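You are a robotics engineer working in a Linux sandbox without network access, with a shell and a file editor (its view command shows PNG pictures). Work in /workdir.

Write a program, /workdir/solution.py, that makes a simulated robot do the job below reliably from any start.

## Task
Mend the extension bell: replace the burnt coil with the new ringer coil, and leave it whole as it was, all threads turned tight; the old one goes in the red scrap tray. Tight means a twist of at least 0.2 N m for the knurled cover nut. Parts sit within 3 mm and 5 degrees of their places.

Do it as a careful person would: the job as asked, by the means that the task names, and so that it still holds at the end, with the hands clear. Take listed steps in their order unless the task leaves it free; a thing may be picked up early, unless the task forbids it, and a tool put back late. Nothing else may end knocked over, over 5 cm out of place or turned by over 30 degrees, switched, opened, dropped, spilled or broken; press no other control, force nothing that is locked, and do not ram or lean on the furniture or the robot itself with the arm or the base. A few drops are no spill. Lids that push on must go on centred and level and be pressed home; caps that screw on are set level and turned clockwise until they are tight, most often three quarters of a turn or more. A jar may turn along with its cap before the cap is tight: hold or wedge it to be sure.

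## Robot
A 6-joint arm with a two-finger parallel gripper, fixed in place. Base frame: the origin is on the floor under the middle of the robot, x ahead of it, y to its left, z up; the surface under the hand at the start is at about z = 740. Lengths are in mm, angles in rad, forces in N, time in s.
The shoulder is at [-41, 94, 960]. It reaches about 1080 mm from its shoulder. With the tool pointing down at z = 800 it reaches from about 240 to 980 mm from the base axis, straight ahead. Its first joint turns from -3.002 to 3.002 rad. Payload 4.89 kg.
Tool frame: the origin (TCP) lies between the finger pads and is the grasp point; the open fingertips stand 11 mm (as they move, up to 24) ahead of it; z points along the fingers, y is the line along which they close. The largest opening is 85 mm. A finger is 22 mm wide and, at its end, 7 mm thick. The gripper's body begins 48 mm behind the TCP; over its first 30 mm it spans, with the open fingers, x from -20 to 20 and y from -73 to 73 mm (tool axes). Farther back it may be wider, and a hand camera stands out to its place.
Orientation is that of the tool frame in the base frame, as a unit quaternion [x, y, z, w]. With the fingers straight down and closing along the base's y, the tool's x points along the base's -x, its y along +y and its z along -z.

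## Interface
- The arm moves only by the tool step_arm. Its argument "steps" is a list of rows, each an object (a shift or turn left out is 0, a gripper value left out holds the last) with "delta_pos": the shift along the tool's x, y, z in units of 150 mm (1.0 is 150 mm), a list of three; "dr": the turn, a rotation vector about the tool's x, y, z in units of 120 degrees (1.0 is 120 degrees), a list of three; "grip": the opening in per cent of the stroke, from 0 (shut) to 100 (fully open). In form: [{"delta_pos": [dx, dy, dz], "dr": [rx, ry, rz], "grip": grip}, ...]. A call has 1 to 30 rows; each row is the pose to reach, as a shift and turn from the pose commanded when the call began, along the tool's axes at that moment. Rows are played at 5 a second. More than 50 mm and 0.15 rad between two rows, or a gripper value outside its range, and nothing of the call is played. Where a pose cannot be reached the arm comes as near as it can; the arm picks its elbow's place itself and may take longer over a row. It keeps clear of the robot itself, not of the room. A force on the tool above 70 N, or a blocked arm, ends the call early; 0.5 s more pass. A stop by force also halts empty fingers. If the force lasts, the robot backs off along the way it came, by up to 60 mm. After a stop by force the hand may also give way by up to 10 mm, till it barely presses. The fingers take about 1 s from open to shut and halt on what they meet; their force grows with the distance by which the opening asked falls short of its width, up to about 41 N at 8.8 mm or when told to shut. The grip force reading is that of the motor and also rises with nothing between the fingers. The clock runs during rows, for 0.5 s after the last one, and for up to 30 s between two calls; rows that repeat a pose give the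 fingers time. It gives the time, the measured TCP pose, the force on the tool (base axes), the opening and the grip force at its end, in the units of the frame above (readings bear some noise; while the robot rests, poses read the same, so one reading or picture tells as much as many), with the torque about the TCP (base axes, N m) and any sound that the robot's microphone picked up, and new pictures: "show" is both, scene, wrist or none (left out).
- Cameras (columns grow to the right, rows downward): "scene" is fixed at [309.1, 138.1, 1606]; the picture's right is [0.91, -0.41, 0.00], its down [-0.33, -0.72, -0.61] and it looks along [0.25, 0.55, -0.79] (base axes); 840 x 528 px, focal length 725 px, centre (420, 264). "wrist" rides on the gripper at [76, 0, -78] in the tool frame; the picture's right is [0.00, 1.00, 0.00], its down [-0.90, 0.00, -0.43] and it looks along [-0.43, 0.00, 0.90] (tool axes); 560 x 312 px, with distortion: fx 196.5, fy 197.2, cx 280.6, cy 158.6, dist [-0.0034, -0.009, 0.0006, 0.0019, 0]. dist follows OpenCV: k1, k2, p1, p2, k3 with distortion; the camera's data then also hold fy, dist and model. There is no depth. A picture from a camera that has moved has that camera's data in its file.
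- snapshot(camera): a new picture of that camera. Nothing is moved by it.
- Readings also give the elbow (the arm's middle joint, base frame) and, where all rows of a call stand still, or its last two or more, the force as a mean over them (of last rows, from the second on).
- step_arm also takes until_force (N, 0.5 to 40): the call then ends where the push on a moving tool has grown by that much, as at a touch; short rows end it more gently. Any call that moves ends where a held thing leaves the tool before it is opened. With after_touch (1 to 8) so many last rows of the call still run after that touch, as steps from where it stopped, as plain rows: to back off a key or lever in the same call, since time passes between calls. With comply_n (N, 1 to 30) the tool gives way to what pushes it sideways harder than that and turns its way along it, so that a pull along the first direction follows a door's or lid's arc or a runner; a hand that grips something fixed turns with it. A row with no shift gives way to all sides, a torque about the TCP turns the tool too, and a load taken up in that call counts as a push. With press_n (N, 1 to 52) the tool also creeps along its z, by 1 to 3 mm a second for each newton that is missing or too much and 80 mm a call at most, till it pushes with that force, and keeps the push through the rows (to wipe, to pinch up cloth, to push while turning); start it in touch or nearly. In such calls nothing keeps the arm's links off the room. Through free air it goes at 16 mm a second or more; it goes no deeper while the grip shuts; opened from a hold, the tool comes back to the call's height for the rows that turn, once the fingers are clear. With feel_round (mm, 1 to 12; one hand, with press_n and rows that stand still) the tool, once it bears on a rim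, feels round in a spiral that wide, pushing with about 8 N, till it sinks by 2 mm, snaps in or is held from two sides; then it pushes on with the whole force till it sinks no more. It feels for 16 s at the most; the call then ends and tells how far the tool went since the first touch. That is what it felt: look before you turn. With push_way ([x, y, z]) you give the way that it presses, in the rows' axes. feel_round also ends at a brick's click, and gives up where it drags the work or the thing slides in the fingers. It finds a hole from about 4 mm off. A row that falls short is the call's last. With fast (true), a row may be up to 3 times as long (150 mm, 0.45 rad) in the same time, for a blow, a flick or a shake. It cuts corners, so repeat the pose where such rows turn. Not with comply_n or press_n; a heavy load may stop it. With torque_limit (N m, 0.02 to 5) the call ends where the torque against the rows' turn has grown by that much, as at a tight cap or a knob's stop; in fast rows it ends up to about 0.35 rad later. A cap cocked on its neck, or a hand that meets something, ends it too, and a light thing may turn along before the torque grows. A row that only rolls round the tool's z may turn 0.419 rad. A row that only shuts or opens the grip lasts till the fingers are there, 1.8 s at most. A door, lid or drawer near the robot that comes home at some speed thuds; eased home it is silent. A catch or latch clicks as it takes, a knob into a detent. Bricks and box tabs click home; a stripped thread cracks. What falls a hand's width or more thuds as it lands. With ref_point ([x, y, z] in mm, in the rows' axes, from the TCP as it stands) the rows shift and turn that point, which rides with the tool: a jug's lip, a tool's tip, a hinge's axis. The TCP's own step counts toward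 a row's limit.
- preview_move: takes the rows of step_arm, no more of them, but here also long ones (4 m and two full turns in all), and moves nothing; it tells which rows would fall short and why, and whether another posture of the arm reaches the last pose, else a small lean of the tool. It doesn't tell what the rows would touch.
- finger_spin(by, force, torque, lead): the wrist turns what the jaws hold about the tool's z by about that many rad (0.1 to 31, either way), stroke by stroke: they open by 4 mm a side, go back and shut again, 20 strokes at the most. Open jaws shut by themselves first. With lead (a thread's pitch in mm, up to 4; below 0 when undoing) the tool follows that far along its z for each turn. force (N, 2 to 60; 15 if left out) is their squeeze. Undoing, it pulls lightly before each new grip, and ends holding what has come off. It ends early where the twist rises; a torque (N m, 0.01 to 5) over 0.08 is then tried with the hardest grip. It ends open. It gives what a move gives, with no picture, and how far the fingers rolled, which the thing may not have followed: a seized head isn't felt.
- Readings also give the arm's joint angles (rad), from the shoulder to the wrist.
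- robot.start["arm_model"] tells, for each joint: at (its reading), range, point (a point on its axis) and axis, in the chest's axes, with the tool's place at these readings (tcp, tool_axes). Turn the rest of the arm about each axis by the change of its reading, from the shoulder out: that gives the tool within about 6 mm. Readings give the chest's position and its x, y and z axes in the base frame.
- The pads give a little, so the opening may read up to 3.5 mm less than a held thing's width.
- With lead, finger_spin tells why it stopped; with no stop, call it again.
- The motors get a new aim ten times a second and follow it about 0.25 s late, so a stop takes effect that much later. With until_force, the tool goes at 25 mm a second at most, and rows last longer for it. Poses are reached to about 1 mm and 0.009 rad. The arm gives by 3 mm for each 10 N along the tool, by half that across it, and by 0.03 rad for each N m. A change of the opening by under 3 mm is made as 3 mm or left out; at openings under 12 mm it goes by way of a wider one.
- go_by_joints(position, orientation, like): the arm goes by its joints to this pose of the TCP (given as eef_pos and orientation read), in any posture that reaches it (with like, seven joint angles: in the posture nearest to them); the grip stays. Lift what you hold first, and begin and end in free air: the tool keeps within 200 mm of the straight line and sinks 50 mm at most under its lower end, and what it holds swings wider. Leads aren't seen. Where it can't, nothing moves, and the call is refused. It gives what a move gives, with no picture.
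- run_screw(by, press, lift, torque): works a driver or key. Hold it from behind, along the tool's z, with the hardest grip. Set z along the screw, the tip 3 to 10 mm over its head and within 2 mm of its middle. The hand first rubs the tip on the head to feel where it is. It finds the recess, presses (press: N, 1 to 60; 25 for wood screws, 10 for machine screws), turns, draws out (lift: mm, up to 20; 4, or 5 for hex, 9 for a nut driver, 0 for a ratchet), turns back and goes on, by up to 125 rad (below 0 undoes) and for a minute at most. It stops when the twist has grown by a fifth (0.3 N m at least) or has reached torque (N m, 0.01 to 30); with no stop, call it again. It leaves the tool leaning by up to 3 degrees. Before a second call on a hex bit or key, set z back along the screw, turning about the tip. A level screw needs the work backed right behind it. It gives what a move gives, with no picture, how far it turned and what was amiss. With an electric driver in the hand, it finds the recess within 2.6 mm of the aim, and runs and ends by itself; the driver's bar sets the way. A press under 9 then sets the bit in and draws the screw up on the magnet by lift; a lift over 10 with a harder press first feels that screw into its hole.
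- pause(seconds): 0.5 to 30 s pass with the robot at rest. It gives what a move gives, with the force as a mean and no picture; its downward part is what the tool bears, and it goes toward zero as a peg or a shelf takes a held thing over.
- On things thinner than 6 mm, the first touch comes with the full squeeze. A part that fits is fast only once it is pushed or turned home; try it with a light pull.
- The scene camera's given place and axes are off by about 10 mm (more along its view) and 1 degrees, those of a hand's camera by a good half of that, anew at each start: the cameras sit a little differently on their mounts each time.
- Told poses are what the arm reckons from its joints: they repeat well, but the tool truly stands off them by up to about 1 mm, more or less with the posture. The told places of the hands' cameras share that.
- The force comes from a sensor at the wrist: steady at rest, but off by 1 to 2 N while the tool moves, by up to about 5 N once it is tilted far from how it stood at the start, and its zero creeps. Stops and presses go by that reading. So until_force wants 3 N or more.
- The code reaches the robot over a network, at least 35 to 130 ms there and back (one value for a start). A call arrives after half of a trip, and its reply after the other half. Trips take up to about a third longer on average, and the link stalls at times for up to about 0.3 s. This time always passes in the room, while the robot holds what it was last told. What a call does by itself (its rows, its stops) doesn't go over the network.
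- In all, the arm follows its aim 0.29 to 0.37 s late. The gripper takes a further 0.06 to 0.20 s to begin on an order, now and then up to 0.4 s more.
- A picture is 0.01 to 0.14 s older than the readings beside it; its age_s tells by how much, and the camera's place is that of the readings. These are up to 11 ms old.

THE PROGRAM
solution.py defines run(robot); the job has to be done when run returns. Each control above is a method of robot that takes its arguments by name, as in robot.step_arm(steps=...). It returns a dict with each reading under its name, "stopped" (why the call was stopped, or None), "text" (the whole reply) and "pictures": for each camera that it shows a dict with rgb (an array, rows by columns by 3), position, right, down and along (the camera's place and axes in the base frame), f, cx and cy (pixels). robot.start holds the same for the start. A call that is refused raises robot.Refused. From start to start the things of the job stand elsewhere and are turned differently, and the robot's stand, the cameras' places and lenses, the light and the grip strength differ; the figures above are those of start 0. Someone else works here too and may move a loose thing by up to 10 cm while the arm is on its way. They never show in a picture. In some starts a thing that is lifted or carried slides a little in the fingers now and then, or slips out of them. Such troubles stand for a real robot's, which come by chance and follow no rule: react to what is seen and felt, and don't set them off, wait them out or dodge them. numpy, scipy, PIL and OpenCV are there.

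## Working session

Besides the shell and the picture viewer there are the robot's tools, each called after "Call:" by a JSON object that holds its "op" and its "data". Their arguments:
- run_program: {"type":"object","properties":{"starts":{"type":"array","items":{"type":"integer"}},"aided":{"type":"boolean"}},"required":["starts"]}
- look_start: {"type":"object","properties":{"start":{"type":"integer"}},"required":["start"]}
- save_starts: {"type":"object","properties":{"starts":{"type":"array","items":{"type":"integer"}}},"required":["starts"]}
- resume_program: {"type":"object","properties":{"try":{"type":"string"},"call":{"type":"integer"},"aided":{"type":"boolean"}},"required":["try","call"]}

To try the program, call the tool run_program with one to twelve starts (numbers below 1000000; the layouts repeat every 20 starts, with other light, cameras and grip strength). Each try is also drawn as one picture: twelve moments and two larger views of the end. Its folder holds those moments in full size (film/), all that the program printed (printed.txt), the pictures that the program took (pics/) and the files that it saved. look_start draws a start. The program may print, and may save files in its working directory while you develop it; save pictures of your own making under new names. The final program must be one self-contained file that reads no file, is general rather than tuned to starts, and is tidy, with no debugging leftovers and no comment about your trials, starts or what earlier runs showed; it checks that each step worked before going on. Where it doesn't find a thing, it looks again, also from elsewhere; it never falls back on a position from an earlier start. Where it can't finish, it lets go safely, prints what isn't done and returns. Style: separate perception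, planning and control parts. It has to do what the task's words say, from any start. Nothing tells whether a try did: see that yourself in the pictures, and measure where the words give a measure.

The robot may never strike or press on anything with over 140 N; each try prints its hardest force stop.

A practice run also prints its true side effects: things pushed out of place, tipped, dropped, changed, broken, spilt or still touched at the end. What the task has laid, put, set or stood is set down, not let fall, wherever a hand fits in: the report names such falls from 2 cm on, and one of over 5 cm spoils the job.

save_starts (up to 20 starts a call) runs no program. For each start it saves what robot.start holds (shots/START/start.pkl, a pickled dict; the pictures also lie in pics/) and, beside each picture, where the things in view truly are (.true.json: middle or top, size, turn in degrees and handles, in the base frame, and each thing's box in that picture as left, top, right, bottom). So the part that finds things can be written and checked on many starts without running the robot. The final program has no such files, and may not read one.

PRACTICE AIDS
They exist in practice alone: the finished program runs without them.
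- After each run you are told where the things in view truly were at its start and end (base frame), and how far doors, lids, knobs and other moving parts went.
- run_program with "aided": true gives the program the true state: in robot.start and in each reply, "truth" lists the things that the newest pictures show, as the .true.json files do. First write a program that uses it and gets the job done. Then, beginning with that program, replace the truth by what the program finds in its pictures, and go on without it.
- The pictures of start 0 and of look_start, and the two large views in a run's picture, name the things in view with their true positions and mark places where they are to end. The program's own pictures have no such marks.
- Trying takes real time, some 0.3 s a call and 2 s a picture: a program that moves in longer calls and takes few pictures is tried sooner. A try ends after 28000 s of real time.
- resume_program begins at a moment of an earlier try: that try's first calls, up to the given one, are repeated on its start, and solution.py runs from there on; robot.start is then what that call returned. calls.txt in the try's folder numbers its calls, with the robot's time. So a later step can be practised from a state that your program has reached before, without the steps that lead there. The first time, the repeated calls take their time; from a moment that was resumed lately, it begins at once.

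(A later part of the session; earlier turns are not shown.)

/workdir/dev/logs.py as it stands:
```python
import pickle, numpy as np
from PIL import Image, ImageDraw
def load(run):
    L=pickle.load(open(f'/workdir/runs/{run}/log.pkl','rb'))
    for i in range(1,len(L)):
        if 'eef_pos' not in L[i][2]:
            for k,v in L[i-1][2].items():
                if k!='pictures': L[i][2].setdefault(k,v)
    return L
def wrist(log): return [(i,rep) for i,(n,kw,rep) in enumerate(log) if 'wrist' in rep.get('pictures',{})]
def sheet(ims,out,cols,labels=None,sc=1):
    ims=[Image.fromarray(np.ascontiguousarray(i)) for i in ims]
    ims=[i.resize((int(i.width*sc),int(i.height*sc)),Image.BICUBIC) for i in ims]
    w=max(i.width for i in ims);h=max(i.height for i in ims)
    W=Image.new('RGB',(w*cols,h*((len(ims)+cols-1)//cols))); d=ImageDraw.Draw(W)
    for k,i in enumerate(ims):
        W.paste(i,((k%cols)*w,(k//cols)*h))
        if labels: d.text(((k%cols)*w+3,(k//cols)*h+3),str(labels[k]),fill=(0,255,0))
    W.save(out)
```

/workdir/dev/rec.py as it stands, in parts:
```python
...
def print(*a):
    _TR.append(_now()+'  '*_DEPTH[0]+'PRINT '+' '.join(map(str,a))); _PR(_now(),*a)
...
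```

```bash
cd /workdir && sed -n 1,420p src/e_control.py
```

```text
# ----------------------------------------------------------------------------------------------
# Control
# ----------------------------------------------------------------------------------------------

class Slipped(Trouble):
    """The held thing has left the fingers."""


class Arm:
    """Moves the tool to poses in the base frame, and watches the grip on what it holds."""

    def __init__(self, robot, kinematics):
        self.robot, self.moving = robot, kinematics.moving
        self.held_width = None
        self._read(robot.start)
        self.aim = self.pose

    def _read(self, reply):
        self.pose = make_pose(reply["eef_pos"], Rotation.from_quat(reply["orientation"]).as_matrix())
        self.joints = np.array(reply["joint angles"])[self.moving]
        self.opening = reply["gripper_width"]
        self.force, self.torque = np.array(reply["force"]), np.array(reply["ft_torque"])

    @property
    def roll(self):
        return self.joints[Kinematics.ROLL]

    def play(self, poses, opening=None, **options):
        """Runs through the poses, one a row. Returns whether a stop that was asked for ended the move."""
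        for first in range(0, len(poses), 30):
            batch = poses[first:first + 30]
            rows = []
            for pose in batch:
                change = difference(np.eye(4), inverse(self.aim) @ pose)
                rows.append({"delta_pos": (change[:3] / 150).tolist(), "dr": (change[3:] / math.radians(120)).tolist()})
                if opening is not None:
                    rows[-1]["grip"] = min(100.0, opening / 0.85)
            reply = self.robot.step_arm(steps=rows, **options)
            self._read(reply)
            error = difference(batch[-1], self.pose)
            arrived = not reply["stopped"] and np.linalg.norm(error[:3]) < 5 and np.linalg.norm(error[3:]) < 0.06
            self.aim = nudged(batch[-1], 0.3 * error) if arrived and "press_n" not in options else self.pose
            if self.held_width and (self.opening < self.held_width - 4 or "left the tool" in (reply["stopped"] or "")):
                self.held_width = None
                raise Slipped("it slipped out of the fingers")
            if reply["stopped"] and options:
                return True
            if not arrived and "press_n" not in options:
                raise Trouble("the arm did not get there")
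        return False

    def _line(self, goal, step):
        change = difference(self.aim, goal)
        count = math.ceil(max(np.linalg.norm(change[:3]) / step, np.linalg.norm(change[3:]) / 0.13, 1))
        return list(nudged(self.aim, np.arange(1, count + 1)[:, None] / count * change))

    def move(self, goal, opening=None):
        self.play(self._line(goal, 25) + [goal], opening)

    def feel(self, goal, force=4.0):
        """Moves slowly toward the goal. Returns whether it met something on the way."""
        return self.play(self._line(goal, 3), until_force=force)

    def feel_for_hole(self):
        self.play([self.aim] * 3, press_n=8, feel_round=3, push_way=(-self.aim[2, :3]).tolist())

    def spin(self, to, advance=0.0, step=0.4, **options):
        """Rolls the tool until the last joint stands at an angle, and advances it along its axis."""
        angle, start = to - self.roll, self.aim
        count = max(1, math.ceil(abs(angle) / step))
        share = np.arange(1, count + 1)[:, None] / count
        poses = start @ make_pose(share * advance * Z, turn(share * angle * Z))
        per_call = int(3.0 / step)
        return any(self.play(list(poses[i:i + per_call]), **options) for i in range(0, count, per_call))

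    def grip(self, width):
        """Shuts the fingers hard. Returns whether they hold something of that width."""
        self.play([self.aim], 0)
        self.held_width = self.opening if -3.5 < self.opening - width < 2.5 else None
        return self.held_width is not None

    def open(self, opening):
        self.held_width = None
        self.play([self.aim], opening)

    def picture(self, camera):
        return self.robot.snapshot(camera=camera)["pictures"][camera]


class Hand:
    """The arm with what it carries, moving clear of the things on the table."""

    def __init__(self, arm, site, planner):
        self.arm, self.site, self.planner = arm, site, planner
        self.part = self.in_hand = self.up = self.release_opening = None

    def points(self, opening=None):
        points = hand_points(self.arm.opening, opening or self.arm.opening)
        if self.part:
            points = np.vstack([points, place(self.in_hand, surface_points(self.part.shape))])
        return points

    def above(self, tool, margin=8.0):
        """The pose raised until the hand and its load are clear to move sideways."""
        clearance = self.planner.clearance(self.planner.terrain(self.part, 12), tool, self.points())
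        return shifted(tool, max(0, margin - clearance) * Z)

    def travel(self, goal, opening=None):
        arm = self.arm
        poses = self.planner.route(arm.aim, arm.joints, goal, self.points(opening), self.part, 7.5 if self.part else 15)
        if distance(poses[0], arm.aim) > 2:
            arm.move(poses[0])
        arm.play(list(poses[1:]) + [poses[-1]], opening)
        if distance(poses[-1], goal) > 0.5:
            arm.move(goal)

    def let_go(self):
        """Notes where the part was when it left the fingers."""
        part, self.part = self.part, None
        part.pose = self.arm.pose @ self.in_hand
        return part


class Scout:
    """Takes the camera to where it can see a thing, and keeps the site up to date."""

    def __init__(self, hand):
        self.hand, self.arm, self.site, self.planner = hand, hand.arm, hand.site, hand.planner
        self.mount = Mount()

    def _hide_fingers(self, view, tool, opening):
        for block in finger_blocks(opening):
            view.hide(place(tool, block))
        return view

    def look(self):
        return self._hide_fingers(View(self.arm.picture("wrist"), self.mount), self.arm.pose, self.arm.opening)

    def look_from(self, target, stations):
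        """Views of the target from stations: roll, height and offset in the tool's x and y."""
        views = []
        for roll, height, offset in stations:
            viewpoint = self.planner.viewpoint(target, roll, height, offset, self.hand.part)
            if viewpoint is not None:
                self.hand.travel(viewpoint, None if self.hand.part else 85)
                views.append(self.look())
                self._hide_load(views[-1])
        return views

    def look_round(self, target, height, offset=0):
        rolls = sorted((-2.0, 0.0, 2.0), key=lambda roll: roll * self.arm.roll)
        return self.look_from(target, [(roll, height, (offset, 0)) for roll in rolls])

    def _hide_load(self, view):
        if self.hand.part:
            view.hide(place(self.arm.pose @ self.hand.in_hand, self.hand.part.shape.corners), 4)

    def _places_about(self, centre):
        """The centre, then places ever farther round it that are over the table."""
        places = np.vstack([circle(170, 6, centre), circle(330, 10, centre)])
        on_table = self.site.read(self.site.widened(self.site.bare, 40), places) > 0
        return [centre] + list(places[on_table])

    def _bell_hints(self):
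        """Places where the bell may stand: as seen from afar, then all along the table."""
        if self.site.bell is not None:
            yield origin(self.site.bell)
        views = [View(self.arm.picture("scene"), Mount()), self.look()]
        sightings = [seek_pattern(BELL_PATTERN, [view], (500, 0), 1000) for view in views]
        for pose, mark in sorted(sightings, key=lambda sighting: -sighting[1]):
            if mark > 0.4:
                yield origin(pose)
        for bearing in (0, 0.45, 0.9, 1.35, -0.45, -0.9, -1.35):
            yield np.array([650 * math.cos(bearing), 650 * math.sin(bearing), TABLE])

    def _sight_bell(self, height):
        for hint in self._bell_hints():
            views = self.look_from(hint, [(0.0, height, (0, 0))])
            if views:
                pose, mark = seek_pattern(BELL_PATTERN, views, hint, 300)
                if mark > 0.6:
                    return pose, views
        raise GiveUp("the bell was not found")

    def survey(self):
        """Finds the bell, calibrates the camera on it and maps the table. Returns the views."""
        for _ in range(3):
            self.mount.error = np.eye(4)
            bell, wide = self._sight_bell(240)
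            self.site.bell, centre = bell, origin(bell)
            wide += self.look_from(centre, [(-1.05, 240, (0, 0))])
            close = self.look_from(centre, [(roll, 135, (-25, side)) for roll in (-2.1, 0, 2.1) for side in (-45, 45)])
            wide += self.look_from(centre, [(1.05, 240, (0, 0))])
            self.site.bell = calibrate(seek_pattern(BELL_PATTERN, wide + close, centre, 40)[0], wide + close)
            if all(outline_support(self.site.bell, [view]) >= 12 for view in wide + close):
                self.site.survey(wide + close)
                return wide + close
        raise GiveUp("the bell could not be measured")

    def track_bell(self, views):
        """Corrects the bell's pose from views of it. Returns whether it is still about where it was."""
        bell = refine(PLATE, self.site.bell, views, np.array([2, 2, 1e-3, 1e-5, 1e-5, 0.015]), reaches=(7, 4, 2, 2))
        if outline_support(bell, views) < 20:
            return False
        self.site.bell = bell
        return True

    def find_bell_again(self):
        bell, views = self._sight_bell(200)
        self.site.bell = bell
        if not self.track_bell(views + self.look_round(origin(bell), 150)):
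            raise Trouble("the bell could not be measured")

    def sight_tray(self, views, centre, reach):
        """Notes the tray's pose, if the views show it near the centre. Returns whether they do."""
        pose, mark = seek_pattern(TRAY_PATTERN, views, centre, reach) if views else (None, 0)
        if mark > 0.75:
            self.site.tray = pose
        return mark > 0.75

    def find_tray(self, views=()):
        centre = origin(self.site.bell if self.site.tray is None else self.site.tray)
        if not self.sight_tray(views, centre, 500) and not any(
                self.sight_tray(self.look_round(spot, 220), spot, 300) for spot in self._places_about(centre)):
            raise GiveUp("the scrap tray was not found")

    def find_new_coil(self, views):
        """The new coil as a part; it is still lost if the views do not show it."""
        pose, mark = seek_standing(COIL, views, self.site.open_table(500))
        coil = Part("new coil", COIL, STUD + 32 * Z, bite=20, pose=self.site.bell, lost=True)
        if mark > RECOGNISED:
            coil.pose, coil.lost = pose, False
        self.site.parts.append(coil)
        return coil

    def tell_coils_apart(self):
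        """Finds out which of the two fitted coils is the burnt one, and returns it as a part."""
        views = self.look_round(origin(self.site.bell @ make_pose(STUD)), 115)
        if not self.track_bell(views):
            self.find_bell_again()
            raise Trouble("the bell has been moved")
        seats = np.array([STUD + side * CORE_SPACING * X + 32 * Z for side in (-1, 1)])
        burnt, sound = (score(shape, self.site.bell @ make_pose(seats), views) for shape in (BURNT_COIL, COIL))
        side = int(np.argmax(burnt - sound))
        if burnt[side] < max(sound[side], 0.4) or sound[1 - side] < burnt[1 - side]:
            raise Trouble("no burnt coil is to be seen")
        coil = Part("burnt coil", BURNT_COIL, seats[side], bite=20)
        self.site.parts += [coil, Part("sound coil", COIL, seats[1 - side], bite=20)]
        return coil

    def _seek(self, part, views, centre, reach):
        guesses = [shifted(self.site.seat_of(part), rise * Z) for rise in range(0, 32, 4)] + [self.site.pose_of(part)]
        return seek(part.shape, views, self.site.supports(centre, reach, part), guesses,
                    lambda points: self.site.is_vacant(points, part))

    def hunt(self, part):
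        """Searches for a lost part, however it lies, and makes sure of it from close by."""
        last = self.site.pose_of(part)
        for spot in self._places_about(origin(last)):
            views = self.look_round(spot, 155)
            if distance(make_pose(spot), self.site.bell) < 130 and not self.track_bell(views):
                self.find_bell_again()
            if not views:
                continue
            pose, mark = self._seek(part, views, spot, 170)
            if mark < RECOGNISED - 0.1:
                continue
            part.pose, part.lost = pose, False
            close = self.look_round(origin(pose), pose[2, 3] - TABLE + 80, 30)
            pose, mark = self._seek(part, close or views, origin(pose), 25)
            if mark > RECOGNISED:
                pose = right_way_up(part.shape, settled(part.shape, pose, close or views), close + views)
                part.pose = pose if pose[:3, 0] @ last[:3, 0] > 0 else pose @ flat_pose(np.zeros(3), math.pi)
                return
            part.pose, part.lost = last, True
        raise GiveUp(f"the {part.name} was not found")

    def confirm(self, part, least=RECOGNISED):
        """The part's pose as seen from here; it counts as lost if it is not where it should be."""
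        view = self.look()
        if part.pose is None and not self.track_bell([view]):
            self.find_bell_again()
            raise Trouble("the bell has been moved")
        pose, mark = locate(part.shape, self.site.pose_of(part), [view], SEATED if part.pose is None else RESTING)
        if mark < least:
            part.lost = True
            raise Trouble(f"the {part.name} is not where it was")
        if part.pose is not None:
            part.pose = pose
        return pose

    def check_load(self):
        """Measures how the part sits in the fingers. Returns the view with the part left out."""
        view, tool, shape = self.look(), self.arm.pose, self.hand.part.shape
        (pose, mark), (slid, slid_mark) = (locate(shape, tool @ self.hand.in_hand, [view], leeway, tool[:3, :3])
                                           for leeway in (HELD, SLID))
        if slid_mark > mark + 0.05:
            pose, mark = slid, slid_mark
        if mark > RECOGNISED - 0.05:
            self.hand.in_hand = inverse(tool) @ pose
        self._hide_load(view)
        return view


class Fitter:
    """Takes, sets down, fits and screws the parts, and checks each of these."""
    PITCH = 1.0          # of the stud's thread
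    FREE_RISE = 6.0      # how far above its seat the nut leaves the thread
    ROLL_LIMIT = 2.85
    TIGHT, WELL_TIGHT = 0.24, 0.33

    def __init__(self, hand, scout):
        self.hand, self.scout = hand, scout
        self.arm, self.site, self.planner = hand.arm, hand.site, hand.planner

    def take(self, part, upright=True):
        """Gets the part into the fingers from straight above, moving or righting it first if need be."""
        for _ in range(5):
            if part.lost:
                self.scout.hunt(part)
            grasp = self.planner.square_grasp(part, upright=upright)
            if grasp is not None:
                return self._pick(part, grasp)
            grasp, goal, up = self.planner.regrasp(part)
            self._pick(part, grasp)
            self.hand.up = up
            self._set_down(goal)
        raise Trouble(f"the {part.name} could not be righted")

    def _pick(self, part, grasp):
        arm, hand = self.arm, self.hand
        hand.travel(backed(self.site.pose_of(part) @ inverse(grasp.in_hand), 45), grasp.opening)
        pose = self.scout.confirm(part)
        tool = pose @ inverse(grasp.in_hand)
        arm.move(backed(tool, 34))
        try:
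            if arm.feel(tool, 5):
                if distance(arm.pose, tool) > 2.5:
                    raise Trouble(f"the fingers met something on their way to the {part.name}")
                arm.move(backed(arm.pose, 1.5))
            if distance(self.scout.confirm(part, RECOGNISED - 0.15), pose) > 4:
                raise Trouble(f"the {part.name} has been moved")
            if not arm.grip(grasp.width):
                raise Trouble(f"the fingers missed the {part.name}")
        except Trouble:
            part.lost = True
            arm.open(grasp.opening)
            arm.move(backed(arm.aim, 45))
            raise
        hand.part, hand.up, hand.release_opening = part, grasp.up, grasp.opening
        hand.in_hand = inverse(arm.pose) @ pose
        hand.in_hand[1, 3] = 0
        if part is self.site.nut and np.linalg.norm(origin(pose) - origin(self.site.seat_of(part))) < 9:
            self._unscrew(pose[2, 3] - self.site.seat_of(part)[2, 3])
        self._lift()

    def _lift(self):
        start = self.arm.aim
        if self.arm.feel(self.hand.above(shifted(start, 6 * Z)), 12):
            self.arm.feel(start)
            self._release().lost = True
            raise Trouble("the part is caught")

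    def _release(self):
        part = self.hand.let_go()
        self.arm.open(self.hand.release_opening)
        self.arm.move(backed(self.arm.aim, 45))
        return part

    def _set_down(self, goal, support=0.0):
        """Lowers the held part until it bears, and lets go of it."""
        arm, hand = self.arm, self.hand
        hand.travel(hand.above(shifted(goal, 14 * Z)))
        if not arm.feel(shifted(goal, -8 * Z)) or arm.pose[2, 3] > goal[2, 3] + 10:
            arm.move(hand.above(shifted(arm.aim, 15 * Z)))
            raise Trouble(f"the {hand.part.name} does not bear where it should")
        part = self._release()
        part.pose = levelled(part.shape, part.pose)
        part.pose = shifted(part.pose, (TABLE + support - lowest(part.shape, part.pose)) * Z)

    def _set_down_on(self, points, support=0.0):
        hand = self.hand
        goal = next(self.planner.set_downs(hand.part, hand.in_hand, hand.up, hand.release_opening,
                                           [point + support * Z for point in points], heading_of(self.arm.aim)), None)
        if goal is None:
            raise Trouble(f"there is no place for the {hand.part.name}")
        self._set_down(goal, support)

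    def park(self):
        """Sets what is held on the bare table close by."""
        part = self.hand.part
        self._set_down_on(self.planner.free_spots(part, origin(self.arm.pose), max(part.shape.size) / 2 + 32))

    def take_off(self, part):
        if part.lost:
            self.scout.hunt(part)
        self.take(part)
        self.park()

    def in_tray(self, part):
        middle = place(inverse(self.site.tray), [origin(self.site.pose_of(part))])[0]
        return bool(np.all(np.abs(middle) < (48, 38, 24)))

    def scrap(self, part):
        site, hand = self.site, self.hand
        if part.lost:
            self.scout.hunt(part)
            if self.in_tray(part) and self.planner.square_grasp(part, upright=False) is None:
                return
        self.take(part, upright=False)
        for _ in range(3):
            middle = origin(site.tray)
            hand.travel(hand.above(set_down_pose(part.shape, hand.in_hand, hand.up, self._easy_heading(middle), middle)))
            if self.scout.sight_tray([self.scout.check_load()], middle, 30):
                break
            self.scout.find_tray()
        self._set_down_on([origin(site.tray)], TRAY_FLOOR)
        self.scout.confirm(part)
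        if not self.in_tray(part):
            raise Trouble(f"the {part.name} is not in the tray")
```

```bash
cd /workdir && sed -n '421,$p' src/e_control.py
```

```text
    def _easy_heading(self, point):
        """The tool's heading, or the nearest one that leaves the last joint well within its range."""
        middle = self.planner.kinematics.bearing(point) + math.pi
        return middle + np.clip(wrapped(heading_of(self.arm.aim) - middle), -1.5, 1.5)

    def _insert(self, part, rise=0.0):
        """Lowers the held part onto its pins until it stands that far above its seat."""
        arm, hand, site = self.arm, self.hand, self.site
        half_turn = self.planner.fitting_turn(part, hand.in_hand)

        def seated():
            return self.planner.fitting_pose(part, hand.in_hand, heading_of(site.bell) + half_turn)

        def is_home():
            return (arm.pose @ hand.in_hand)[2, 3] - site.seat_of(part)[2, 3] < rise + 2.5

        for _ in range(3):
            hand.travel(hand.above(seated()))
            if not self.scout.track_bell([self.scout.check_load()]):
                self.scout.find_bell_again()
                continue
            if abs(hand.in_hand[0, 3]) > 10 or hand.in_hand[2, 2] ** 2 < math.cos(0.25) ** 2:
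                raise Trouble(f"the {part.name} sits badly in the fingers")
            goal = shifted(seated(), (rise - 5) * Z)
            arm.move(hand.above(seated(), 5))
            arm.feel(goal)
            for _ in range(2):
                if not is_home():
                    arm.feel_for_hole()
                    arm.feel(shifted(arm.aim, (goal[2, 3] - arm.aim[2, 3]) * Z))
            if is_home():
                return
            self._lift()
        raise Trouble(f"the {part.name} does not go on")

    def _check_seated(self, part, views):
        """The part counts as fitted if the views show it on its seat, and else as lost."""
        self.scout.track_bell(views)
        seat = self.site.seat_of(part)
        pose, mark = locate(part.shape, seat, views, (2, 2, 0.3 if len(views) < 2 else 2, 0.004, 0.004, 0.035))
        change = difference(seat, pose)
        part.pose = None
        if mark < RECOGNISED or np.linalg.norm(change[:3]) > 2.5 or abs(change[5]) > math.radians(4):
            part.lost = True
            raise Trouble(f"the {part.name} does not sit right")

    def fit(self, part):
        self.take(part)
        self._insert(part)
        self._release()
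        self._check_seated(part, [self.scout.look()])

    def _regrip(self, roll, position=None):
        """Lets go of the nut, rolls the hand to an angle of its last joint and takes hold again."""
        arm = self.arm
        arm.open(self.hand.release_opening)
        if position is not None:
            arm.move(make_pose(position, swing(arm.aim[:3, 2], -Z) @ arm.aim[:3, :3]))
        arm.spin(roll)
        idle = arm.torque[2], arm.force[2]
        if not arm.grip(NUT.size[0]):
            raise Slipped("the fingers missed the nut")
        return idle

    def _unscrew(self, rise):
        """Turns the held nut, which stands that far above its seat, until a light pull meets no hold."""
        arm, idle_force = self.arm, self.arm.force[2]
        for _ in range(16):
            lead = min((arm.roll + self.ROLL_LIMIT) / (2 * math.pi) * self.PITCH, max(0, self.FREE_RISE + 0.5 - rise))
            arm.spin(-self.ROLL_LIMIT, -lead)
            rise += lead
            position = origin(arm.aim)
            if rise > self.FREE_RISE - 1:
                arm.move(shifted(arm.aim, 2.5 * Z))
                if arm.force[2] > idle_force - 3.5:
                    return
                arm.move(shifted(arm.aim, position - origin(arm.aim)))
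            _, idle_force = self._regrip(self.ROLL_LIMIT)
        self._release().lost = True
        raise Trouble("the nut does not come off")

    def _tighten(self):
        """Turns the nut on in small steps. Returns the greatest twist that it bore."""
        idle_torque, _ = self._regrip(min(self.arm.roll, 1.5))
        twist = 0.0
        for _ in range(9):
            self.arm.spin(self.arm.roll + 0.1, step=0.05)
            twist = max(twist, self.arm.torque[2] - idle_torque)
            if twist > self.WELL_TIGHT:
                break
        return twist

    def screw_on(self, nut):
        arm = self.arm
        self.take(nut)
        self._insert(nut, self.FREE_RISE)
        lead = self.ROLL_LIMIT / math.pi * self.PITCH
        seated = origin(self.site.seat_of(nut)) + (NUT.size[2] / 2 - nut.bite + fingertip(NUT.size[0])) * Z
        twist = 0.0
        for stroke in range(14):
            self._regrip(-self.ROLL_LIMIT, seated + max(self.FREE_RISE - stroke * lead, lead) * Z)
            arm.move(shifted(arm.aim, -1.0 * Z))
            if arm.spin(self.ROLL_LIMIT, lead, step=0.2, torque_limit=0.12):
                twist = self._tighten()
                if twist > self.TIGHT:
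                    break
        self._release()
        self._check_seated(nut, self.scout.look_round(seated, 135))
        if twist <= self.TIGHT:
            nut.lost = True
            raise Trouble("the nut does not get tight")
        print(f"The nut is tight at {twist:.2f} N m.")

    def recover(self):
        """After a trouble: the hand is empty and clear of the things."""
        if self.hand.part and self.arm.held_width is None:
            self.hand.let_go().lost = True
        if self.hand.part:
            self.park()
        else:
            self.arm.move(backed(self.arm.aim, 30))

    def withdraw(self):
        """Leaves the hand empty, high above the table."""
        for _ in range(3):
            try:
                if self.hand.part:
                    self.recover()
                break
            except Trouble as trouble:
                print(f"Setting down: {trouble}.")
        if self.hand.part:
            self.arm.feel(shifted(self.arm.aim, (TABLE - self.arm.aim[2, 3]) * Z))
            self._release()
        viewpoint = self.planner.viewpoint(origin(self.arm.aim), 0.0, 230)
        if viewpoint is not None:
            self.hand.travel(viewpoint, 85)


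# ----------------------------------------------------------------------------------------------
# The job
# ----------------------------------------------------------------------------------------------

def persevere(fitter, step, *arguments):
    """Carries out a step, with a fresh start after each trouble."""
    for attempt in range(8):
        try:
            if attempt:
                fitter.recover()
            return step(*arguments)
        except Trouble as trouble:
            print(f"Trouble: {trouble}.")
    raise GiveUp("a step failed time after time")


def mend(site, scout, fitter):
    """Does the job, and yields after each of STAGES."""
    views = persevere(fitter, scout.survey)
    persevere(fitter, scout.find_tray, views)
    new_coil = scout.find_new_coil(views)
    if new_coil.lost:
        persevere(fitter, scout.hunt, new_coil)
    site.survey(views)
    yield
    for part in (site.nut, site.cover, site.yoke):
        persevere(fitter, fitter.take_off, part)
        yield
    burnt_coil = persevere(fitter, scout.tell_coils_apart)
    persevere(fitter, fitter.scrap, burnt_coil)
    yield
    new_coil.seat = burnt_coil.seat
    for part in (new_coil, site.yoke, site.cover):
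        persevere(fitter, fitter.fit, part)
        yield
    persevere(fitter, fitter.screw_on, site.nut)
    yield


STAGES = ("find the things", "take off the nut", "take off the cover", "take off the yoke", "scrap the burnt coil",
          "fit the new coil", "fit the yoke", "fit the cover", "screw the nut tight")


def run(robot):
    site, kinematics = Site(), Kinematics(robot.start)
    hand = Hand(Arm(robot, kinematics), site, Planner(site, kinematics))
    scout = Scout(hand)
    fitter = Fitter(hand, scout)
    done = 0
    try:
        for _ in mend(site, scout, fitter):
            done += 1
        print("The bell is mended.")
    except (GiveUp, robot.Refused) as reason:
        print(f"Stopped: {reason}. Not done: {', '.join(STAGES[done:])}.")
    try:
        fitter.withdraw()
    except (Trouble, robot.Refused) as trouble:
        print(f"The hand could not be withdrawn: {trouble}.")
```

```bash
cd /workdir && cat dev/rec.py dev/ed.py dev/tr.sh dev/calls.py dev/show.py dev/build.sh; ls runs; ls runs/010_start0
```

```text
# ---- practice-only recorder and tracer ----
import pickle as _pk, time as _tm, traceback as _tb
_LOG=[]; _TR=[]; _DEPTH=[0]; _PR=print; _OBJ={}
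def _now():
    return f"c{len(_LOG)-1:4d} t{next((l[2]['t'] for l in _LOG[::-1] if 't' in l[2]),0):6.1f} "
def print(*a):
    _TR.append(_now()+'  '*_DEPTH[0]+'PRINT '+' '.join(map(str,a))); _PR(_now(),*a)
def _fmt(x):
    if isinstance(x,np.ndarray) and x.shape==(4,4):
        return f"<{x[0,3]:.1f} {x[1,3]:.1f} {x[2,3]:.1f} h{math.degrees(heading_of(x)):.1f} t{math.degrees(math.acos(np.clip(x[2,2],-1,1))):.1f}>"
    if isinstance(x,np.ndarray): return str(np.round(x,2)) if x.size<8 else f'[{x.shape}]'
    if isinstance(x,Part): return x.name
    if isinstance(x,Shape): return x.material+str(int(x.size[0]))
    if isinstance(x,Grasp): return f'G(w{x.width:.0f} o{x.opening:.0f} c{x.cost:.2f} {_fmt(x.in_hand)} up{_fmt(x.up)})'
    if isinstance(x,View): return f'v{getattr(x,"_n","")}'
    if isinstance(x,dict): return 'bell' if x is BELL_PATTERN else 'tray' if x is TRAY_PATTERN else '{}'
    if isinstance(x,(tuple,list)): return '('+','.join(map(_fmt,x))+')' if len(x)<10 else f'({len(x)})'
    if isinstance(x,(float,np.floating)): return f'{x:.2f}'
    if isinstance(x,(int,bool,str,np.bool_,np.integer)) or x is None: return str(x)
    return ''
def _trace(owner,name,leaf=False,nargs=9):
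    f=owner[name] if isinstance(owner,dict) else getattr(owner,name)
    def g(*a,**k):
        head=_now()+'  '*_DEPTH[0]+name+' '+' '.join(map(_fmt,a[:nargs])); i=len(_TR); _TR.append(head); _DEPTH[0]+=1; t0=_tm.process_time()
        try: r=f(*a,**k)
        except Exception as e:
            _TR[i]+=f' !! {type(e).__name__} {e}'; raise
        finally: _DEPTH[0]-=1
        dt=_tm.process_time()-t0
        if name in('locate','seek'): _OBJ.setdefault('found',[]).append((_fmt(a[0]),r[0],r[1],[v._n for v in a[2 if name=='locate' else 1]]))
        _TR[i]+=(' -> '+_fmt(r) if r is not None else '')+(f' [{dt:.1f}s]' if dt>1.5 and leaf else ''); return r
    if isinstance(owner,dict): owner[name]=g
    else: setattr(owner,name,g)
for _n in('locate',): _trace(globals(),_n,True,3)
for _n in('seek',): _trace(globals(),_n,True,2)
for _n in('seek_pattern','seek_standing','calibrate','right_way_up','settled'): _trace(globals(),_n,True)
for _n in('square_grasp','regrasp','fitting_turn'): _trace(Planner,_n,True)
for _n in('survey','track_bell','find_bell_again','find_tray','tell_coils_apart','hunt','confirm','check_load'): _trace(Scout,_n)
for _n in [n for n in vars(Fitter) if callable(getattr(Fitter,n)) and n not in('__init__','_easy_heading','in_tray','_set_down_on')]: _trace(Fitter,_n)
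for _n in('feel','feel_for_hole','grip'): _trace(Arm,_n)
_vi=View.__init__
def _vinit(s,*a):
    _vi(s,*a); s._n=len(_LOG)-1
View.__init__=_vinit
_si=Scout.__init__
def _sinit(s,*a):
    _si(s,*a); _OBJ['scout']=s
Scout.__init__=_sinit
class _Rec:
    def __init__(s,robot):
        s._r=robot; s.start=robot.start; s.Refused=robot.Refused; _LOG.append(('start',{},robot.start))
    def __getattr__(s,name):
        f=getattr(s._r,name)
        def g(**kw):
            if '_meddle' in globals(): return _meddle(s._r,name,kw)
            rep=f(**kw); _LOG.append((name,kw,rep)); return rep
        return g
_run=run
def run(robot):
    try: _run(_Rec(robot))
    except Exception:
        _TR.append(_tb.format_exc()); _PR(_tb.format_exc()[-900:])
    finally:
        open('log.pkl','wb').write(_pk.dumps(_LOG)); open('trace.txt','w').write('\n'.join(_TR)+'\n')
        sc=_OBJ['scout']; open('state.pkl','wb').write(_pk.dumps(dict(found=_OBJ.get('found',[]),mount=sc.mount.error,bell=sc.site.bell,tray=sc.site.tray,foreign=sc.site.foreign.astype(np.uint16),bare=sc.site.bare,corner=sc.site.corner)))
def sub(f,a,b,n=1):
    f='/workdir/src/'+f; s=open(f).read(); assert s.count(a)>=1,(f,a)
    assert n!=1 or s.count(a)==1,('many',f,a)
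    open(f,'w').write(s.replace(a,b))
def between(f,a,b,new):
    f='/workdir/src/'+f; s=open(f).read(); i=s.index(a); j=s.index(b,i); open(f,'w').write(s[:i]+new+s[j:])
#!/bin/bash
# tr.sh RUN from to : trace lines for calls from..to
awk -v a=$2 -v b=$3 '{c=substr($0,2,4)+0; if(c>=a&&c<=b) print}' /workdir/runs/$1/trace.txt | grep -v -e 'track_bell.*True' -e 'grip .*True' -e square_grasp | sed -E 's/ t +[0-9.]+ / /; s/G\([^)]*\)//' | cut -c1-${4:-190}
from tl import *
L=load(sys.argv[1]); names={'ringer coil':'coil','burnt coil':'burnt','coil cover':'cover','yoke bar':'yoke','knurled cover nut':'nut','bell base':'bell'}
want=sys.argv[4].split(',') if len(sys.argv)>4 else []
for c in range(int(sys.argv[2]),min(len(L),int(sys.argv[3])+1)):
    n,kw,r=L[c]; o={k[:5]:v for k,v in kw.items() if k not in('steps','push_way')}
    T=tool(r)
    print(c,n[:4],len(kw.get('steps',[])) or '',o or '',r['eef_pos'],f"h{math.degrees(S.heading_of(T)):.1f} t{180-math.degrees(math.acos(T[2,2].clip(-1,1))):.1f}",'F',r['force'],'M',r['ft_torque'],'w',r['gripper_width'],(r['stopped'] or '')[11:50],r.get('sound',''),[(names[t['name']],t['centre'],t['yaw'],t['tilt']) for t in r.get('truth',[]) if n=='snapshot' and names.get(t['name']) in want] or '')
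"""show.py RUN call[,call..] [crop scale cols]: draws the located poses (from the trace) on those views"""
from tl import *
import re
r=sys.argv[1]; L=load(r); st=pickle.load(open(f'/workdir/runs/{r}/state.pkl','rb')); m=S.Mount(); m.error=st['mount']
crop=int(sys.argv[3]) if len(sys.argv)>3 else 420; sc=int(sys.argv[4]) if len(sys.argv)>4 else 3; cols=int(sys.argv[5]) if len(sys.argv)>5 else 4
FOUND=st.get('found',[]); SH={'steel25':S.NUT,'steel80':S.YOKE,'beige102':S.COVER,'copper28':S.COIL,'black28':S.BURNT_COIL}
ims=[];lab=[]
for c in map(int,sys.argv[2].split(',')):
    v=mkview(L[c][2],m); its=[(SH[n],p,col) for (n,p,mk,vs),col in zip([f for f in FOUND if c in f[3]],[(0,255,0),(255,0,255),(0,255,255),(255,255,0)]*9)]
    ims.append(draw(v,its,sc,crop) if its and crop else draw(v,its,sc if not crop else 1)); lab.append(f'{c} '+' '.join(f'{f[2]:.2f}' for f in FOUND if c in f[3]))
    print(c,L[c][2]['eef_pos'],[(t['name'],t['centre'],t['yaw'],t['tilt']) for t in L[c][2].get('truth',[]) if 'centre' in t and t['name'] in('ringer coil','burnt coil','coil cover','yoke bar','knurled cover nut')])
sheet(ims,'/workdir/pics/v.png',cols,lab)
#!/bin/bash
# build.sh [extra files...]: concatenates the sources (and practice-only extras) into solution.py
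cd /workdir; cat src/[a-z]_*.py "$@" > solution.py; python3 -m py_compile solution.py && wc -l solution.py
002_start2
003_start2
004_start2
005_start2
005_start9
006_start9
007_start1
007_start2
007_start6
007_start9
008_start0
008_start11
008_start12
008_start15
008_start17
008_start18
008_start19
008_start3
008_start4
008_start5
008_start7
008_start8
009_start2
010_start0
010_start11
010_start15
010_start3
010_start4
010_start8
calls.txt
film
film.png
log.pkl
pics
printed.txt
solution.py
state.pkl
trace.txt
```

```bash
cd /workdir/dev && python3 - <<'E'
from tl import *
import collections,re
seen=collections.OrderedDict()
for r in ['009_start2','010_start0','010_start3','010_start4','010_start8','010_start11']:
    L=load(r)
    for n,kw,rep in L:
        if rep.get('stopped'):
            k=re.sub(r'[-\d.]+','#',rep['stopped'])
            seen.setdefault(k,[0,rep['stopped'],rep['text'][:900]])[0]+=1
for k,v in seen.items(): print(v[0],v[1],'\n   TEXT:',v[2].replace('\n',' | ')[:600],'\n')
E
bash tr.sh 010_start3 0 140
```

```text
83 stopped in row 8: the force on the tool changed by as much as was asked; the commanded pose now lies on the row's line, as far along as the tool got 
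   TEXT: t: 147.9 | eef_pos: [363.1, 517.2, 767.5] | orientation: [0.979, 0.204, 0.0, -0.003] | force: [0.2, 0.0, 0.6] | ft_torque: [-0.01, 0.02, 0.03] | gripper_width: 26.0 | grasp_force: 46.1 | joint angles: [0.813, 0.588, 0.0, 1.871, 2.464, 1.566, -2.74] | elbow: [216.9, 176.1, 1313.0] | joints allow a turn about the tool's z of: [5.76, -0.175] | chest position: [-0.1, 0.0, 959.8] | chest axes: [[1.0, 0.0, 0.0], [0.0, 1.0, 0.0], [0.0, 0.0, 1.0]] | stopped in row 8: the force on the tool changed by as much as was asked; the commanded pose now lies on the row's line, as far along as the tool got 

4 stopped in row 5: the held thing left the tool; the commanded pose is now the measured one 
   TEXT: t: 225.6 | eef_pos: [520.6, 427.3, 832.9] | orientation: [-0.449, 0.894, 0.002, 0.0] | force: [0.2, -0.1, -0.3] | ft_torque: [-0.01, 0.0, 0.01] | gripper_width: 0.0 | grasp_force: 34.7 | joint angles: [0.532, 0.527, 0.0, 1.744, 2.271, 1.567, -0.4] | elbow: [241.0, 114.0, 1327.0] | joints allow a turn about the tool's z of: [3.316, -2.618] | chest position: [-0.1, 0.0, 959.8] | chest axes: [[1.0, 0.0, 0.0], [0.0, 1.0, 0.0], [0.0, 0.0, 1.0]] | stopped in row 5: the held thing left the tool; the commanded pose is now the measured one 

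16 stopped in row 3: it sank and bears again, or is held from two sides; the commanded pose is now the measured one 
   TEXT: t: 305.4 | eef_pos: [447.7, 486.3, 792.6] | orientation: [0.701, 0.713, -0.001, 0.002] | force: [0.4, -1.0, 1.1] | mean force: [-0.18, 2.94, 3.41] | ft_torque: [0.06, 0.06, 0.03] | gripper_width: 27.9 | grasp_force: 45.4 | joint angles: [0.682, 0.583, 0.0, 1.784, 2.363, 1.576, 2.236] | elbow: [237.1, 153.1, 1315.0] | joints allow a turn about the tool's z of: [0.698, -5.236] | the tool went since the first touch: [0.1, 1.7, -0.1] | chest position: [-0.1, 0.0, 959.8] | chest axes: [[1.0, 0.0, 0.0], [0.0, 1.0, 0.0], [0.0, 0.0, 1.0]] | stopped in row 3: it sank and bears again, or is held from tw 

6 stopped in row 6: the torque grew by the amount asked; the commanded pose is now the measured one 
   TEXT: t: 501.3 | eef_pos: [447.4, 511.4, 828.5] | orientation: [0.065, 0.998, 0.0, 0.001] | force: [1.8, 0.3, 0.1] | ft_torque: [-0.08, 0.0, -0.13] | gripper_width: 25.1 | grasp_force: 45.6 | joint angles: [0.712, 0.559, 0.0, 1.703, 2.264, 1.573, 0.841] | elbow: [225.9, 153.0, 1320.0] | joints allow a turn about the tool's z of: [2.094, -3.84] | chest position: [-0.1, 0.0, 959.8] | chest axes: [[1.0, 0.0, 0.0], [0.0, 1.0, 0.0], [0.0, 0.0, 1.0]] | stopped in row 6: the torque grew by the amount asked; the commanded pose is now the measured one 

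c   0 survey  -> (v4,v6,v20,v8,v10,v12,v14,v16,v18)
c   2   seek_pattern bell (v1) (500,0) 1000 -> (<745.9 594.4 740.0 h-80.6 t0.0>,0.85)
c   2   seek_pattern bell (v2) (500,0) 1000 -> (<732.4 575.2 740.0 h-81.2 t0.0>,0.77)
c   4   seek_pattern bell (v4) [745.91 594.43 740.  ] 300 -> (<729.7 572.1 740.0 h-82.3 t0.0>,0.98)
c  20   seek_pattern bell (v4,v6,v20,v8,v10,v12,v14,v16,v18) [729.72 572.08 740.  ] 40 -> (<731.5 571.8 740.0 h-78.7 t0.0>,0.85)
c  20   calibrate <731.5 571.8 740.0 h-78.7 t0.0> (v4,v6,v20,v8,v10,v12,v14,v16,v18) -> <730.3 572.0 740.0 h-77.7 t0.0>
c  20 find_tray  (v4,v6,v20,v8,v10,v12,v14,v16,v18)
c  20   seek_pattern tray (v4,v6,v20,v8,v10,v12,v14,v16,v18) [730.34 571.96 740.  ] 500 -> (<736.2 287.9 740.0 h87.0 t0.0>,0.89)
c  20 seek_standing copper28 (v4,v6,v20,v8,v10,v12,v14,v16,v18) [(49006, 3)] -> (<673.7 712.1 757.0 h0.0 t0.1>,0.91)
c  20   locate copper28 <673.8 712.8 756.0 h0.0 t0.0> (v4,v6,v20,v8,v10,v12,v14,v16,v18) -> (<673.7 712.1 757.0 h0.0 t0.1>,0.91)
c  20 take_off  cover nut !! Trouble the part is caught
c  20   take  cover nut !! Trouble the part is caught
c  20     _pick  cover nut  !! Trouble the part is caught
c  21       confirm  cover nut -> <691.4 563.9 810.0 h-77.7 t0.0>
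c  22         locate steel25 <690.5 563.6 810.0 h-77.7 t0.0> (v22) -> (<691.4 563.9 810.0 h-77.7 t0.0>,0.61)
c  23       feel  <691.4 563.9 828.5 h-145.2 t180.0> 5 -> False
c  24       confirm  cover nut 0.35 -> <691.6 564.6 810.0 h-77.7 t0.1>
c  25         locate steel25 <690.4 563.9 810.0 h-77.7 t0.0> (v25) -> (<691.6 564.6 810.0 h-77.7 t0.1>,0.67)
c  26       _unscrew  0.04
c  28         _regrip  2.85 -> (-0.01,0.40)
c  36         _regrip  2.85 -> (0.02,0.00)
c  44         _regrip  2.85 -> (0.01,0.50)
c  52         _regrip  2.85 -> (0.02,0.00)
c  60         _regrip  2.85 -> (0.03,0.50)
c  70         _regrip  2.85 -> (-0.01,0.30)
c  79       _lift  !! Trouble the part is caught
c  79         feel  <692.1 564.6 848.7 h15.8 t179.9> 12 -> True
c  80         feel  <692.1 564.6 836.5 h15.8 t179.9> -> True
c  81         _release  -> cover nut
c  83 PRINT Trouble: the part is caught.
c  83 recover 
c  84 take_off  cover nut
c  84   hunt  cover nut
c  90     seek steel25 (v86,v88,v90) -> (<693.5 564.8 818.3 h14.6 t23.6>,0.67)
c  96     seek steel25 (v92,v94,v96) -> (<692.0 562.7 817.2 h-61.3 t11.3>,0.67)
c  96     settled steel25 <692.0 562.7 817.2 h-61.3 t11.3> (v92,v94,v96) -> <692.0 562.7 817.2 h-61.3 t11.3>
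c  96     right_way_up steel25 <692.0 562.7 817.2 h-61.3 t11.3> (v92,v94,v96,v86,v88,v90) -> <692.0 562.7 817.2 h-61.3 t11.3>
c  96   take  cover nut
c  96     _pick  cover nut 
c  97       confirm  cover nut -> <691.6 562.9 817.1 h118.6 t11.2>
c  98         locate steel25 <692.0 562.7 817.2 h118.7 t11.3> (v98) -> (<691.6 562.9 817.1 h118.6 t11.2>,0.66)
c  99       feel  <688.8 565.2 835.2 h-143.3 t168.8> 5 -> False
c 100       confirm  cover nut 0.35 -> <691.7 563.0 816.9 h118.6 t11.1>
c 101         locate steel25 <691.6 562.9 817.1 h118.6 t11.2> (v101) -> (<691.7 563.0 816.9 h118.6 t11.1>,0.67)
c 102       _unscrew  7.07
c 106         _regrip  2.85 -> (-0.01,0.50)
c 115       _lift 
c 115         feel  <687.2 566.2 851.1 h19.3 t169.4> 12 -> False
c 116   park 
c 116     _set_down  <605.4 557.1 767.2 h19.2 t180.0> 0.00
c 118       feel  <605.4 557.1 759.2 h19.2 t180.0> -> True
c 119       _release  -> cover nut
c 121 take_off  coil cover
c 121   take  coil cover
c 121     _pick  coil cover 
c 123       confirm  coil cover -> <690.5 563.9 777.9 h-77.7 t0.0>
c 124         locate beige102 <690.3 563.7 777.5 h-77.8 t0.0> (v124) -> (<690.5 563.9 777.9 h-77.7 t0.0>,0.76)
c 125       feel  <690.5 563.9 802.2 h-77.7 t180.0> 5 -> False
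c 126       confirm  coil cover 0.35 -> <690.4 563.9 778.1 h-77.7 t0.1>
c 127         locate beige102 <690.3 563.6 777.5 h-77.6 t0.0> (v127) -> (<690.4 563.9 778.1 h-77.7 t0.1>,0.78)
c 128       _lift 
c 128         feel  <690.5 563.9 871.0 h-77.7 t180.0> 12 -> False
c 129   park 
c 129     _set_down  <585.5 457.5 789.0 h-77.7 t180.0> 0.00
c 130       feel  <585.5 457.5 781.0 h-77.7 t180.0> -> True
c 131       _release  -> coil cover
c 133 take_off  yoke bar
c 133   take  yoke bar
c 133     _pick  yoke bar 
c 134       confirm  yoke bar -> <690.3 564.1 792.7 h-78.0 t0.1>
c 135         locate steel80 <690.1 563.3 792.5 h-77.6 t0.0> (v135) -> (<690.3 564.1 792.7 h-78.0 t0.1>,0.82)
c 136       feel  <690.3 564.1 814.3 h-78.0 t179.9> 5 -> False
c 137       confirm  yoke bar 0.35 -> <690.2 564.6 792.5 h-77.7 t0.1>
c 138         locate steel80 <690.1 563.3 792.5 h-77.6 t0.0> (v138) -> (<690.2 564.6 792.5 h-77.7 t0.1>,0.81)
c 139       _lift 
c 139         feel  <690.4 564.0 848.5 h-78.0 t180.0> 12 -> False
c 140   park 
c 140     _set_down  <545.3 616.9 766.6 h-78.0 t180.0> 0.00
```

```bash
cd /workdir/dev && python3 calls.py 010_start3 20 83 nut | cut -c1-220
```

```text
20 snap  {'camer': 'wrist'} [714.5, 558.4, 979.9] h-79.3 t0.1 F [0.2, 0.1, -0.6] M [0.01, 0.05, 0.0] w 85.2   [('nut', [690.0, 564.0, 810.0], -78.0, 0)]
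21 step 10  [690.3, 563.1, 873.7] h-145.2 t0.2 F [-0.2, 0.5, 0.4] M [-0.07, -0.02, 0.02] w 42.5   
22 snap  {'camer': 'wrist'} [690.3, 563.1, 873.7] h-145.2 t0.2 F [-0.2, 0.5, 0.4] M [-0.07, -0.02, 0.02] w 42.5   [('nut', [690.0, 564.0, 810.0], -78.0, 0)]
23 step 2  [691.0, 564.3, 862.3] h-145.1 t0.2 F [0.3, 0.3, 0.1] M [-0.03, 0.05, 0.02] w 42.5   
24 step 12 {'until': 5} [691.5, 564.2, 828.7] h-145.1 t0.2 F [0.7, -0.2, -0.2] M [0.05, 0.11, 0.02] w 42.5   
25 snap  {'camer': 'wrist'} [691.5, 564.2, 828.7] h-145.1 t0.2 F [0.7, -0.2, -0.2] M [0.05, 0.11, 0.02] w 42.5   [('nut', [690.0, 564.0, 810.0], -78.0, 0)]
26 step 1  [691.3, 564.5, 828.7] h-145.1 t0.2 F [0.4, 1.4, 0.6] M [0.05, 0.2, 0.02] w 25.5   
27 step 7  [688.2, 563.9, 829.1] h-4.0 t0.5 F [-9.1, -1.2, 2.0] M [-0.06, 0.4, -0.01] w 25.5   
28 step 1  [688.4, 563.5, 829.2] h15.9 t0.5 F [-11.7, -3.9, 2.3] M [-0.02, 0.35, -0.03] w 25.5   
29 step 1  [688.4, 563.6, 829.2] h15.9 t0.5 F [0.9, 0.2, -0.1] M [0.0, 0.14, 0.01] w 41.5   
30 step 7  [692.5, 564.0, 828.9] h-136.5 t0.2 F [0.1, 0.2, 0.6] M [-0.02, 0.03, 0.04] w 41.5   
31 step 7  [691.8, 564.7, 828.8] h71.3 t0.3 F [0.8, -0.5, 0.1] M [0.09, 0.11, 0.02] w 41.5   
32 step 1  [691.2, 563.9, 828.8] h49.5 t0.4 F [0.5, 0.0, 0.4] M [0.02, 0.08, -0.01] w 41.5   
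33 step 1  [690.2, 564.4, 829.2] h49.7 t0.3 F [-1.7, 1.6, 0.6] M [0.05, 0.12, 0.02] w 26.0   
34 step 7  [689.0, 563.3, 829.4] h-158.5 t0.5 F [-8.1, -3.8, 1.6] M [0.2, 0.22, -0.01] w 26.0   
35 step 7  [691.0, 563.5, 829.9] h-5.6 t0.2 F [-3.0, -2.7, 0.7] M [0.08, 0.0, -0.01] w 26.0   
36 step 1  [690.9, 563.9, 829.9] h16.0 t0.1 F [-0.7, 0.3, 0.0] M [0.02, 0.03, 0.0] w 26.0   
37 step 1  [690.9, 563.9, 829.9] h16.1 t0.1 F [0.0, -0.1, -0.2] M [0.02, 0.02, 0.02] w 41.5   
38 step 7  [690.9, 563.9, 830.1] h-136.7 t0.3 F [0.3, -0.4, -0.1] M [0.05, 0.05, 0.0] w 41.5   
39 step 7  [690.8, 564.2, 830.5] h71.2 t0.1 F [0.5, 0.0, 0.0] M [0.01, 0.09, 0.01] w 41.5   
40 step 1  [690.9, 564.2, 829.6] h49.3 t0.1 F [0.6, -0.2, 0.0] M [0.03, 0.11, 0.02] w 41.5   
41 step 1  [690.7, 564.5, 829.9] h49.4 t0.1 F [-0.6, 0.7, 0.1] M [0.08, 0.09, 0.02] w 26.0   
42 step 7  [689.0, 563.4, 830.2] h-158.4 t0.2 F [-8.6, -2.5, 2.4] M [-0.07, 0.28, -0.02] w 26.0   
43 step 7  [691.2, 563.7, 830.4] h-5.8 t0.3 F [-3.2, -2.6, 0.9] M [0.11, 0.05, 0.01] w 26.0   
44 step 1  [691.2, 564.1, 830.5] h15.9 t0.2 F [-3.3, -2.6, 0.8] M [0.04, 0.02, -0.03] w 26.0   
45 step 1  [691.1, 564.1, 830.5] h16.0 t0.2 F [0.1, -0.1, 0.4] M [0.02, 0.02, 0.01] w 41.5   
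46 step 7  [691.4, 564.8, 830.8] h-136.5 t0.2 F [0.7, 0.4, 0.3] M [-0.05, 0.12, -0.01] w 41.5   
47 step 7  [691.5, 564.8, 831.0] h71.2 t0.4 F [0.4, 0.4, -0.5] M [-0.05, 0.07, 0.02] w 41.5   
48 step 1  [691.3, 564.8, 831.2] h49.3 t0.1 F [0.3, 0.0, 0.5] M [0.05, 0.04, 0.01] w 41.5   
49 step 1  [691.0, 564.9, 830.9] h49.3 t0.3 F [-1.5, 1.4, 0.1] M [0.07, 0.08, 0.01] w 26.0   
50 step 7  [688.8, 563.2, 831.4] h-158.2 t0.4 F [-9.3, -1.4, 2.5] M [-0.17, 0.18, -0.02] w 26.0   
51 step 7  [691.3, 563.7, 831.8] h-6.0 t0.3 F [-5.2, -3.1, 1.0] M [0.01, 0.04, -0.01] w 26.0   
52 step 1  [691.3, 564.2, 831.8] h16.1 t0.2 F [-3.5, -1.6, 0.7] M [-0.01, 0.03, -0.02] w 26.0   
53 step 1  [691.2, 564.2, 831.8] h16.2 t0.2 F [0.5, 0.3, 0.2] M [-0.05, 0.06, 0.01] w 41.5   
54 step 7  [691.9, 565.1, 831.6] h-136.6 t0.4 F [0.0, 0.2, 0.7] M [-0.02, 0.02, 0.01] w 41.5   
55 step 7  [691.6, 564.6, 831.5] h70.9 t0.3 F [0.5, 0.1, 0.1] M [-0.02, 0.08, 0.0] w 41.5   
56 step 1  [691.6, 564.6, 831.6] h49.6 t0.4 F [0.6, -0.2, 0.0] M [0.05, 0.09, 0.02] w 41.5   
57 step 1  [691.4, 565.1, 831.8] h49.6 t0.3 F [-1.5, 1.3, 0.5] M [0.11, 0.08, 0.03] w 25.5   
58 step 7  [689.5, 563.5, 832.1] h-158.4 t0.4 F [-7.2, -4.1, 1.7] M [-0.03, 0.27, -0.02] w 25.2   
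59 step 7  [690.7, 563.7, 832.6] h-6.0 t0.0 F [-3.9, -3.4, 1.5] M [-0.06, 0.2, -0.01] w 25.2   
60 step 1  [690.7, 564.0, 832.6] h16.0 t0.2 F [-5.4, -1.8, 1.4] M [-0.15, 0.19, -0.01] w 25.2   
61 step 1  [690.6, 564.1, 832.7] h16.0 t0.2 F [0.8, 0.1, 0.6] M [-0.01, 0.11, 0.02] w 42.5   
62 step 7  [692.6, 565.1, 832.9] h-136.6 t0.5 F [-0.1, -0.6, -0.3] M [0.08, 0.0, 0.0] w 42.5   
63 step 7  [691.3, 564.9, 832.8] h71.0 t0.4 F [0.4, 0.2, -0.1] M [-0.03, 0.05, -0.01] w 42.5   
64 step 1  [692.0, 564.7, 832.0] h49.3 t0.3 F [0.5, -0.8, 0.5] M [0.1, 0.09, 0.03] w 42.5   
65 step 1  [691.2, 565.0, 832.7] h49.4 t0.3 F [-1.4, 1.2, 0.3] M [0.05, 0.07, 0.02] w 25.2   
66 step 7  [688.2, 562.9, 833.3] h-158.4 t0.6 F [-10.4, -5.1, 2.6] M [-0.1, 0.28, -0.02] w 25.2   
67 step 7  [691.8, 563.6, 833.9] h-5.8 t0.3 F [-1.7, -2.4, 0.1] M [-0.16, 0.07, -0.01] w 25.2   
68 step 1  [691.8, 564.3, 833.9] h16.0 t0.2 F [-2.4, -1.6, 2.8] M [-0.15, 0.13, -0.03] w 25.2   
69 step 2  [691.8, 564.2, 833.9] h16.1 t0.3 F [-2.5, -2.0, -3.1] M [-0.15, 0.01, 0.0] w 25.2   
70 step 2  [691.8, 564.2, 833.9] h16.1 t0.3 F [-3.3, -2.6, 0.3] M [-0.17, 0.04, 0.0] w 25.2   
71 step 1  [692.5, 565.0, 833.5] h16.1 t0.4 F [-0.2, 0.0, 0.4] M [0.0, -0.02, 0.01] w 42.0   
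72 step 7  [692.1, 565.3, 833.4] h-136.5 t0.7 F [0.3, -0.4, -0.5] M [0.05, 0.07, 0.01] w 42.0   
73 step 7  [691.9, 565.5, 833.6] h71.0 t0.3 F [0.2, 0.1, -0.1] M [-0.02, 0.02, -0.01] w 42.0   
74 step 1  [692.6, 564.9, 833.8] h49.4 t0.3 F [0.0, -0.1, 0.3] M [0.01, -0.01, -0.01] w 42.0   
75 step 1  [691.8, 565.5, 833.8] h49.5 t0.4 F [-1.9, 1.6, 0.9] M [0.03, 0.08, -0.01] w 25.5   
76 step 7  [688.3, 563.0, 834.4] h-158.4 t0.7 F [-11.9, -7.2, 2.7] M [-0.13, 0.37, -0.03] w 25.2   
77 step 7  [692.0, 563.7, 834.8] h-6.0 t0.3 F [-5.7, -4.4, 1.5] M [-0.19, 0.11, -0.02] w 25.2   
78 step 1  [692.2, 564.3, 834.8] h15.7 t0.1 F [-4.0, -3.1, 1.3] M [-0.26, 0.03, -0.02] w 25.2   
79 step 2  [692.2, 564.3, 834.8] h15.7 t0.1 F [-3.6, -3.7, -2.4] M [-0.18, -0.03, -0.01] w 25.2   
80 step 5 {'until': 12} [692.3, 564.3, 834.9] h15.9 t0.2 F [-2.7, -3.7, -2.5] M [-0.19, 0.26, 0.01] w 25.2 row 4: the force on the tool changed by  
81 step 1 {'until': 4.0} [692.2, 564.3, 834.9] h15.6 t0.0 F [-2.8, -3.8, 0.0] M [-0.06, 0.14, 0.03] w 25.2 row 1: the force on the tool changed by  
82 step 1  [692.2, 564.3, 835.0] h15.6 t0.0 F [0.3, 0.3, -0.4] M [-0.04, 0.05, 0.0] w 42.0   
83 step 3  [693.4, 565.9, 880.2] h15.7 t0.6 F [0.4, -0.2, -0.3] M [0.04, 0.07, -0.01] w 42.0   
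```

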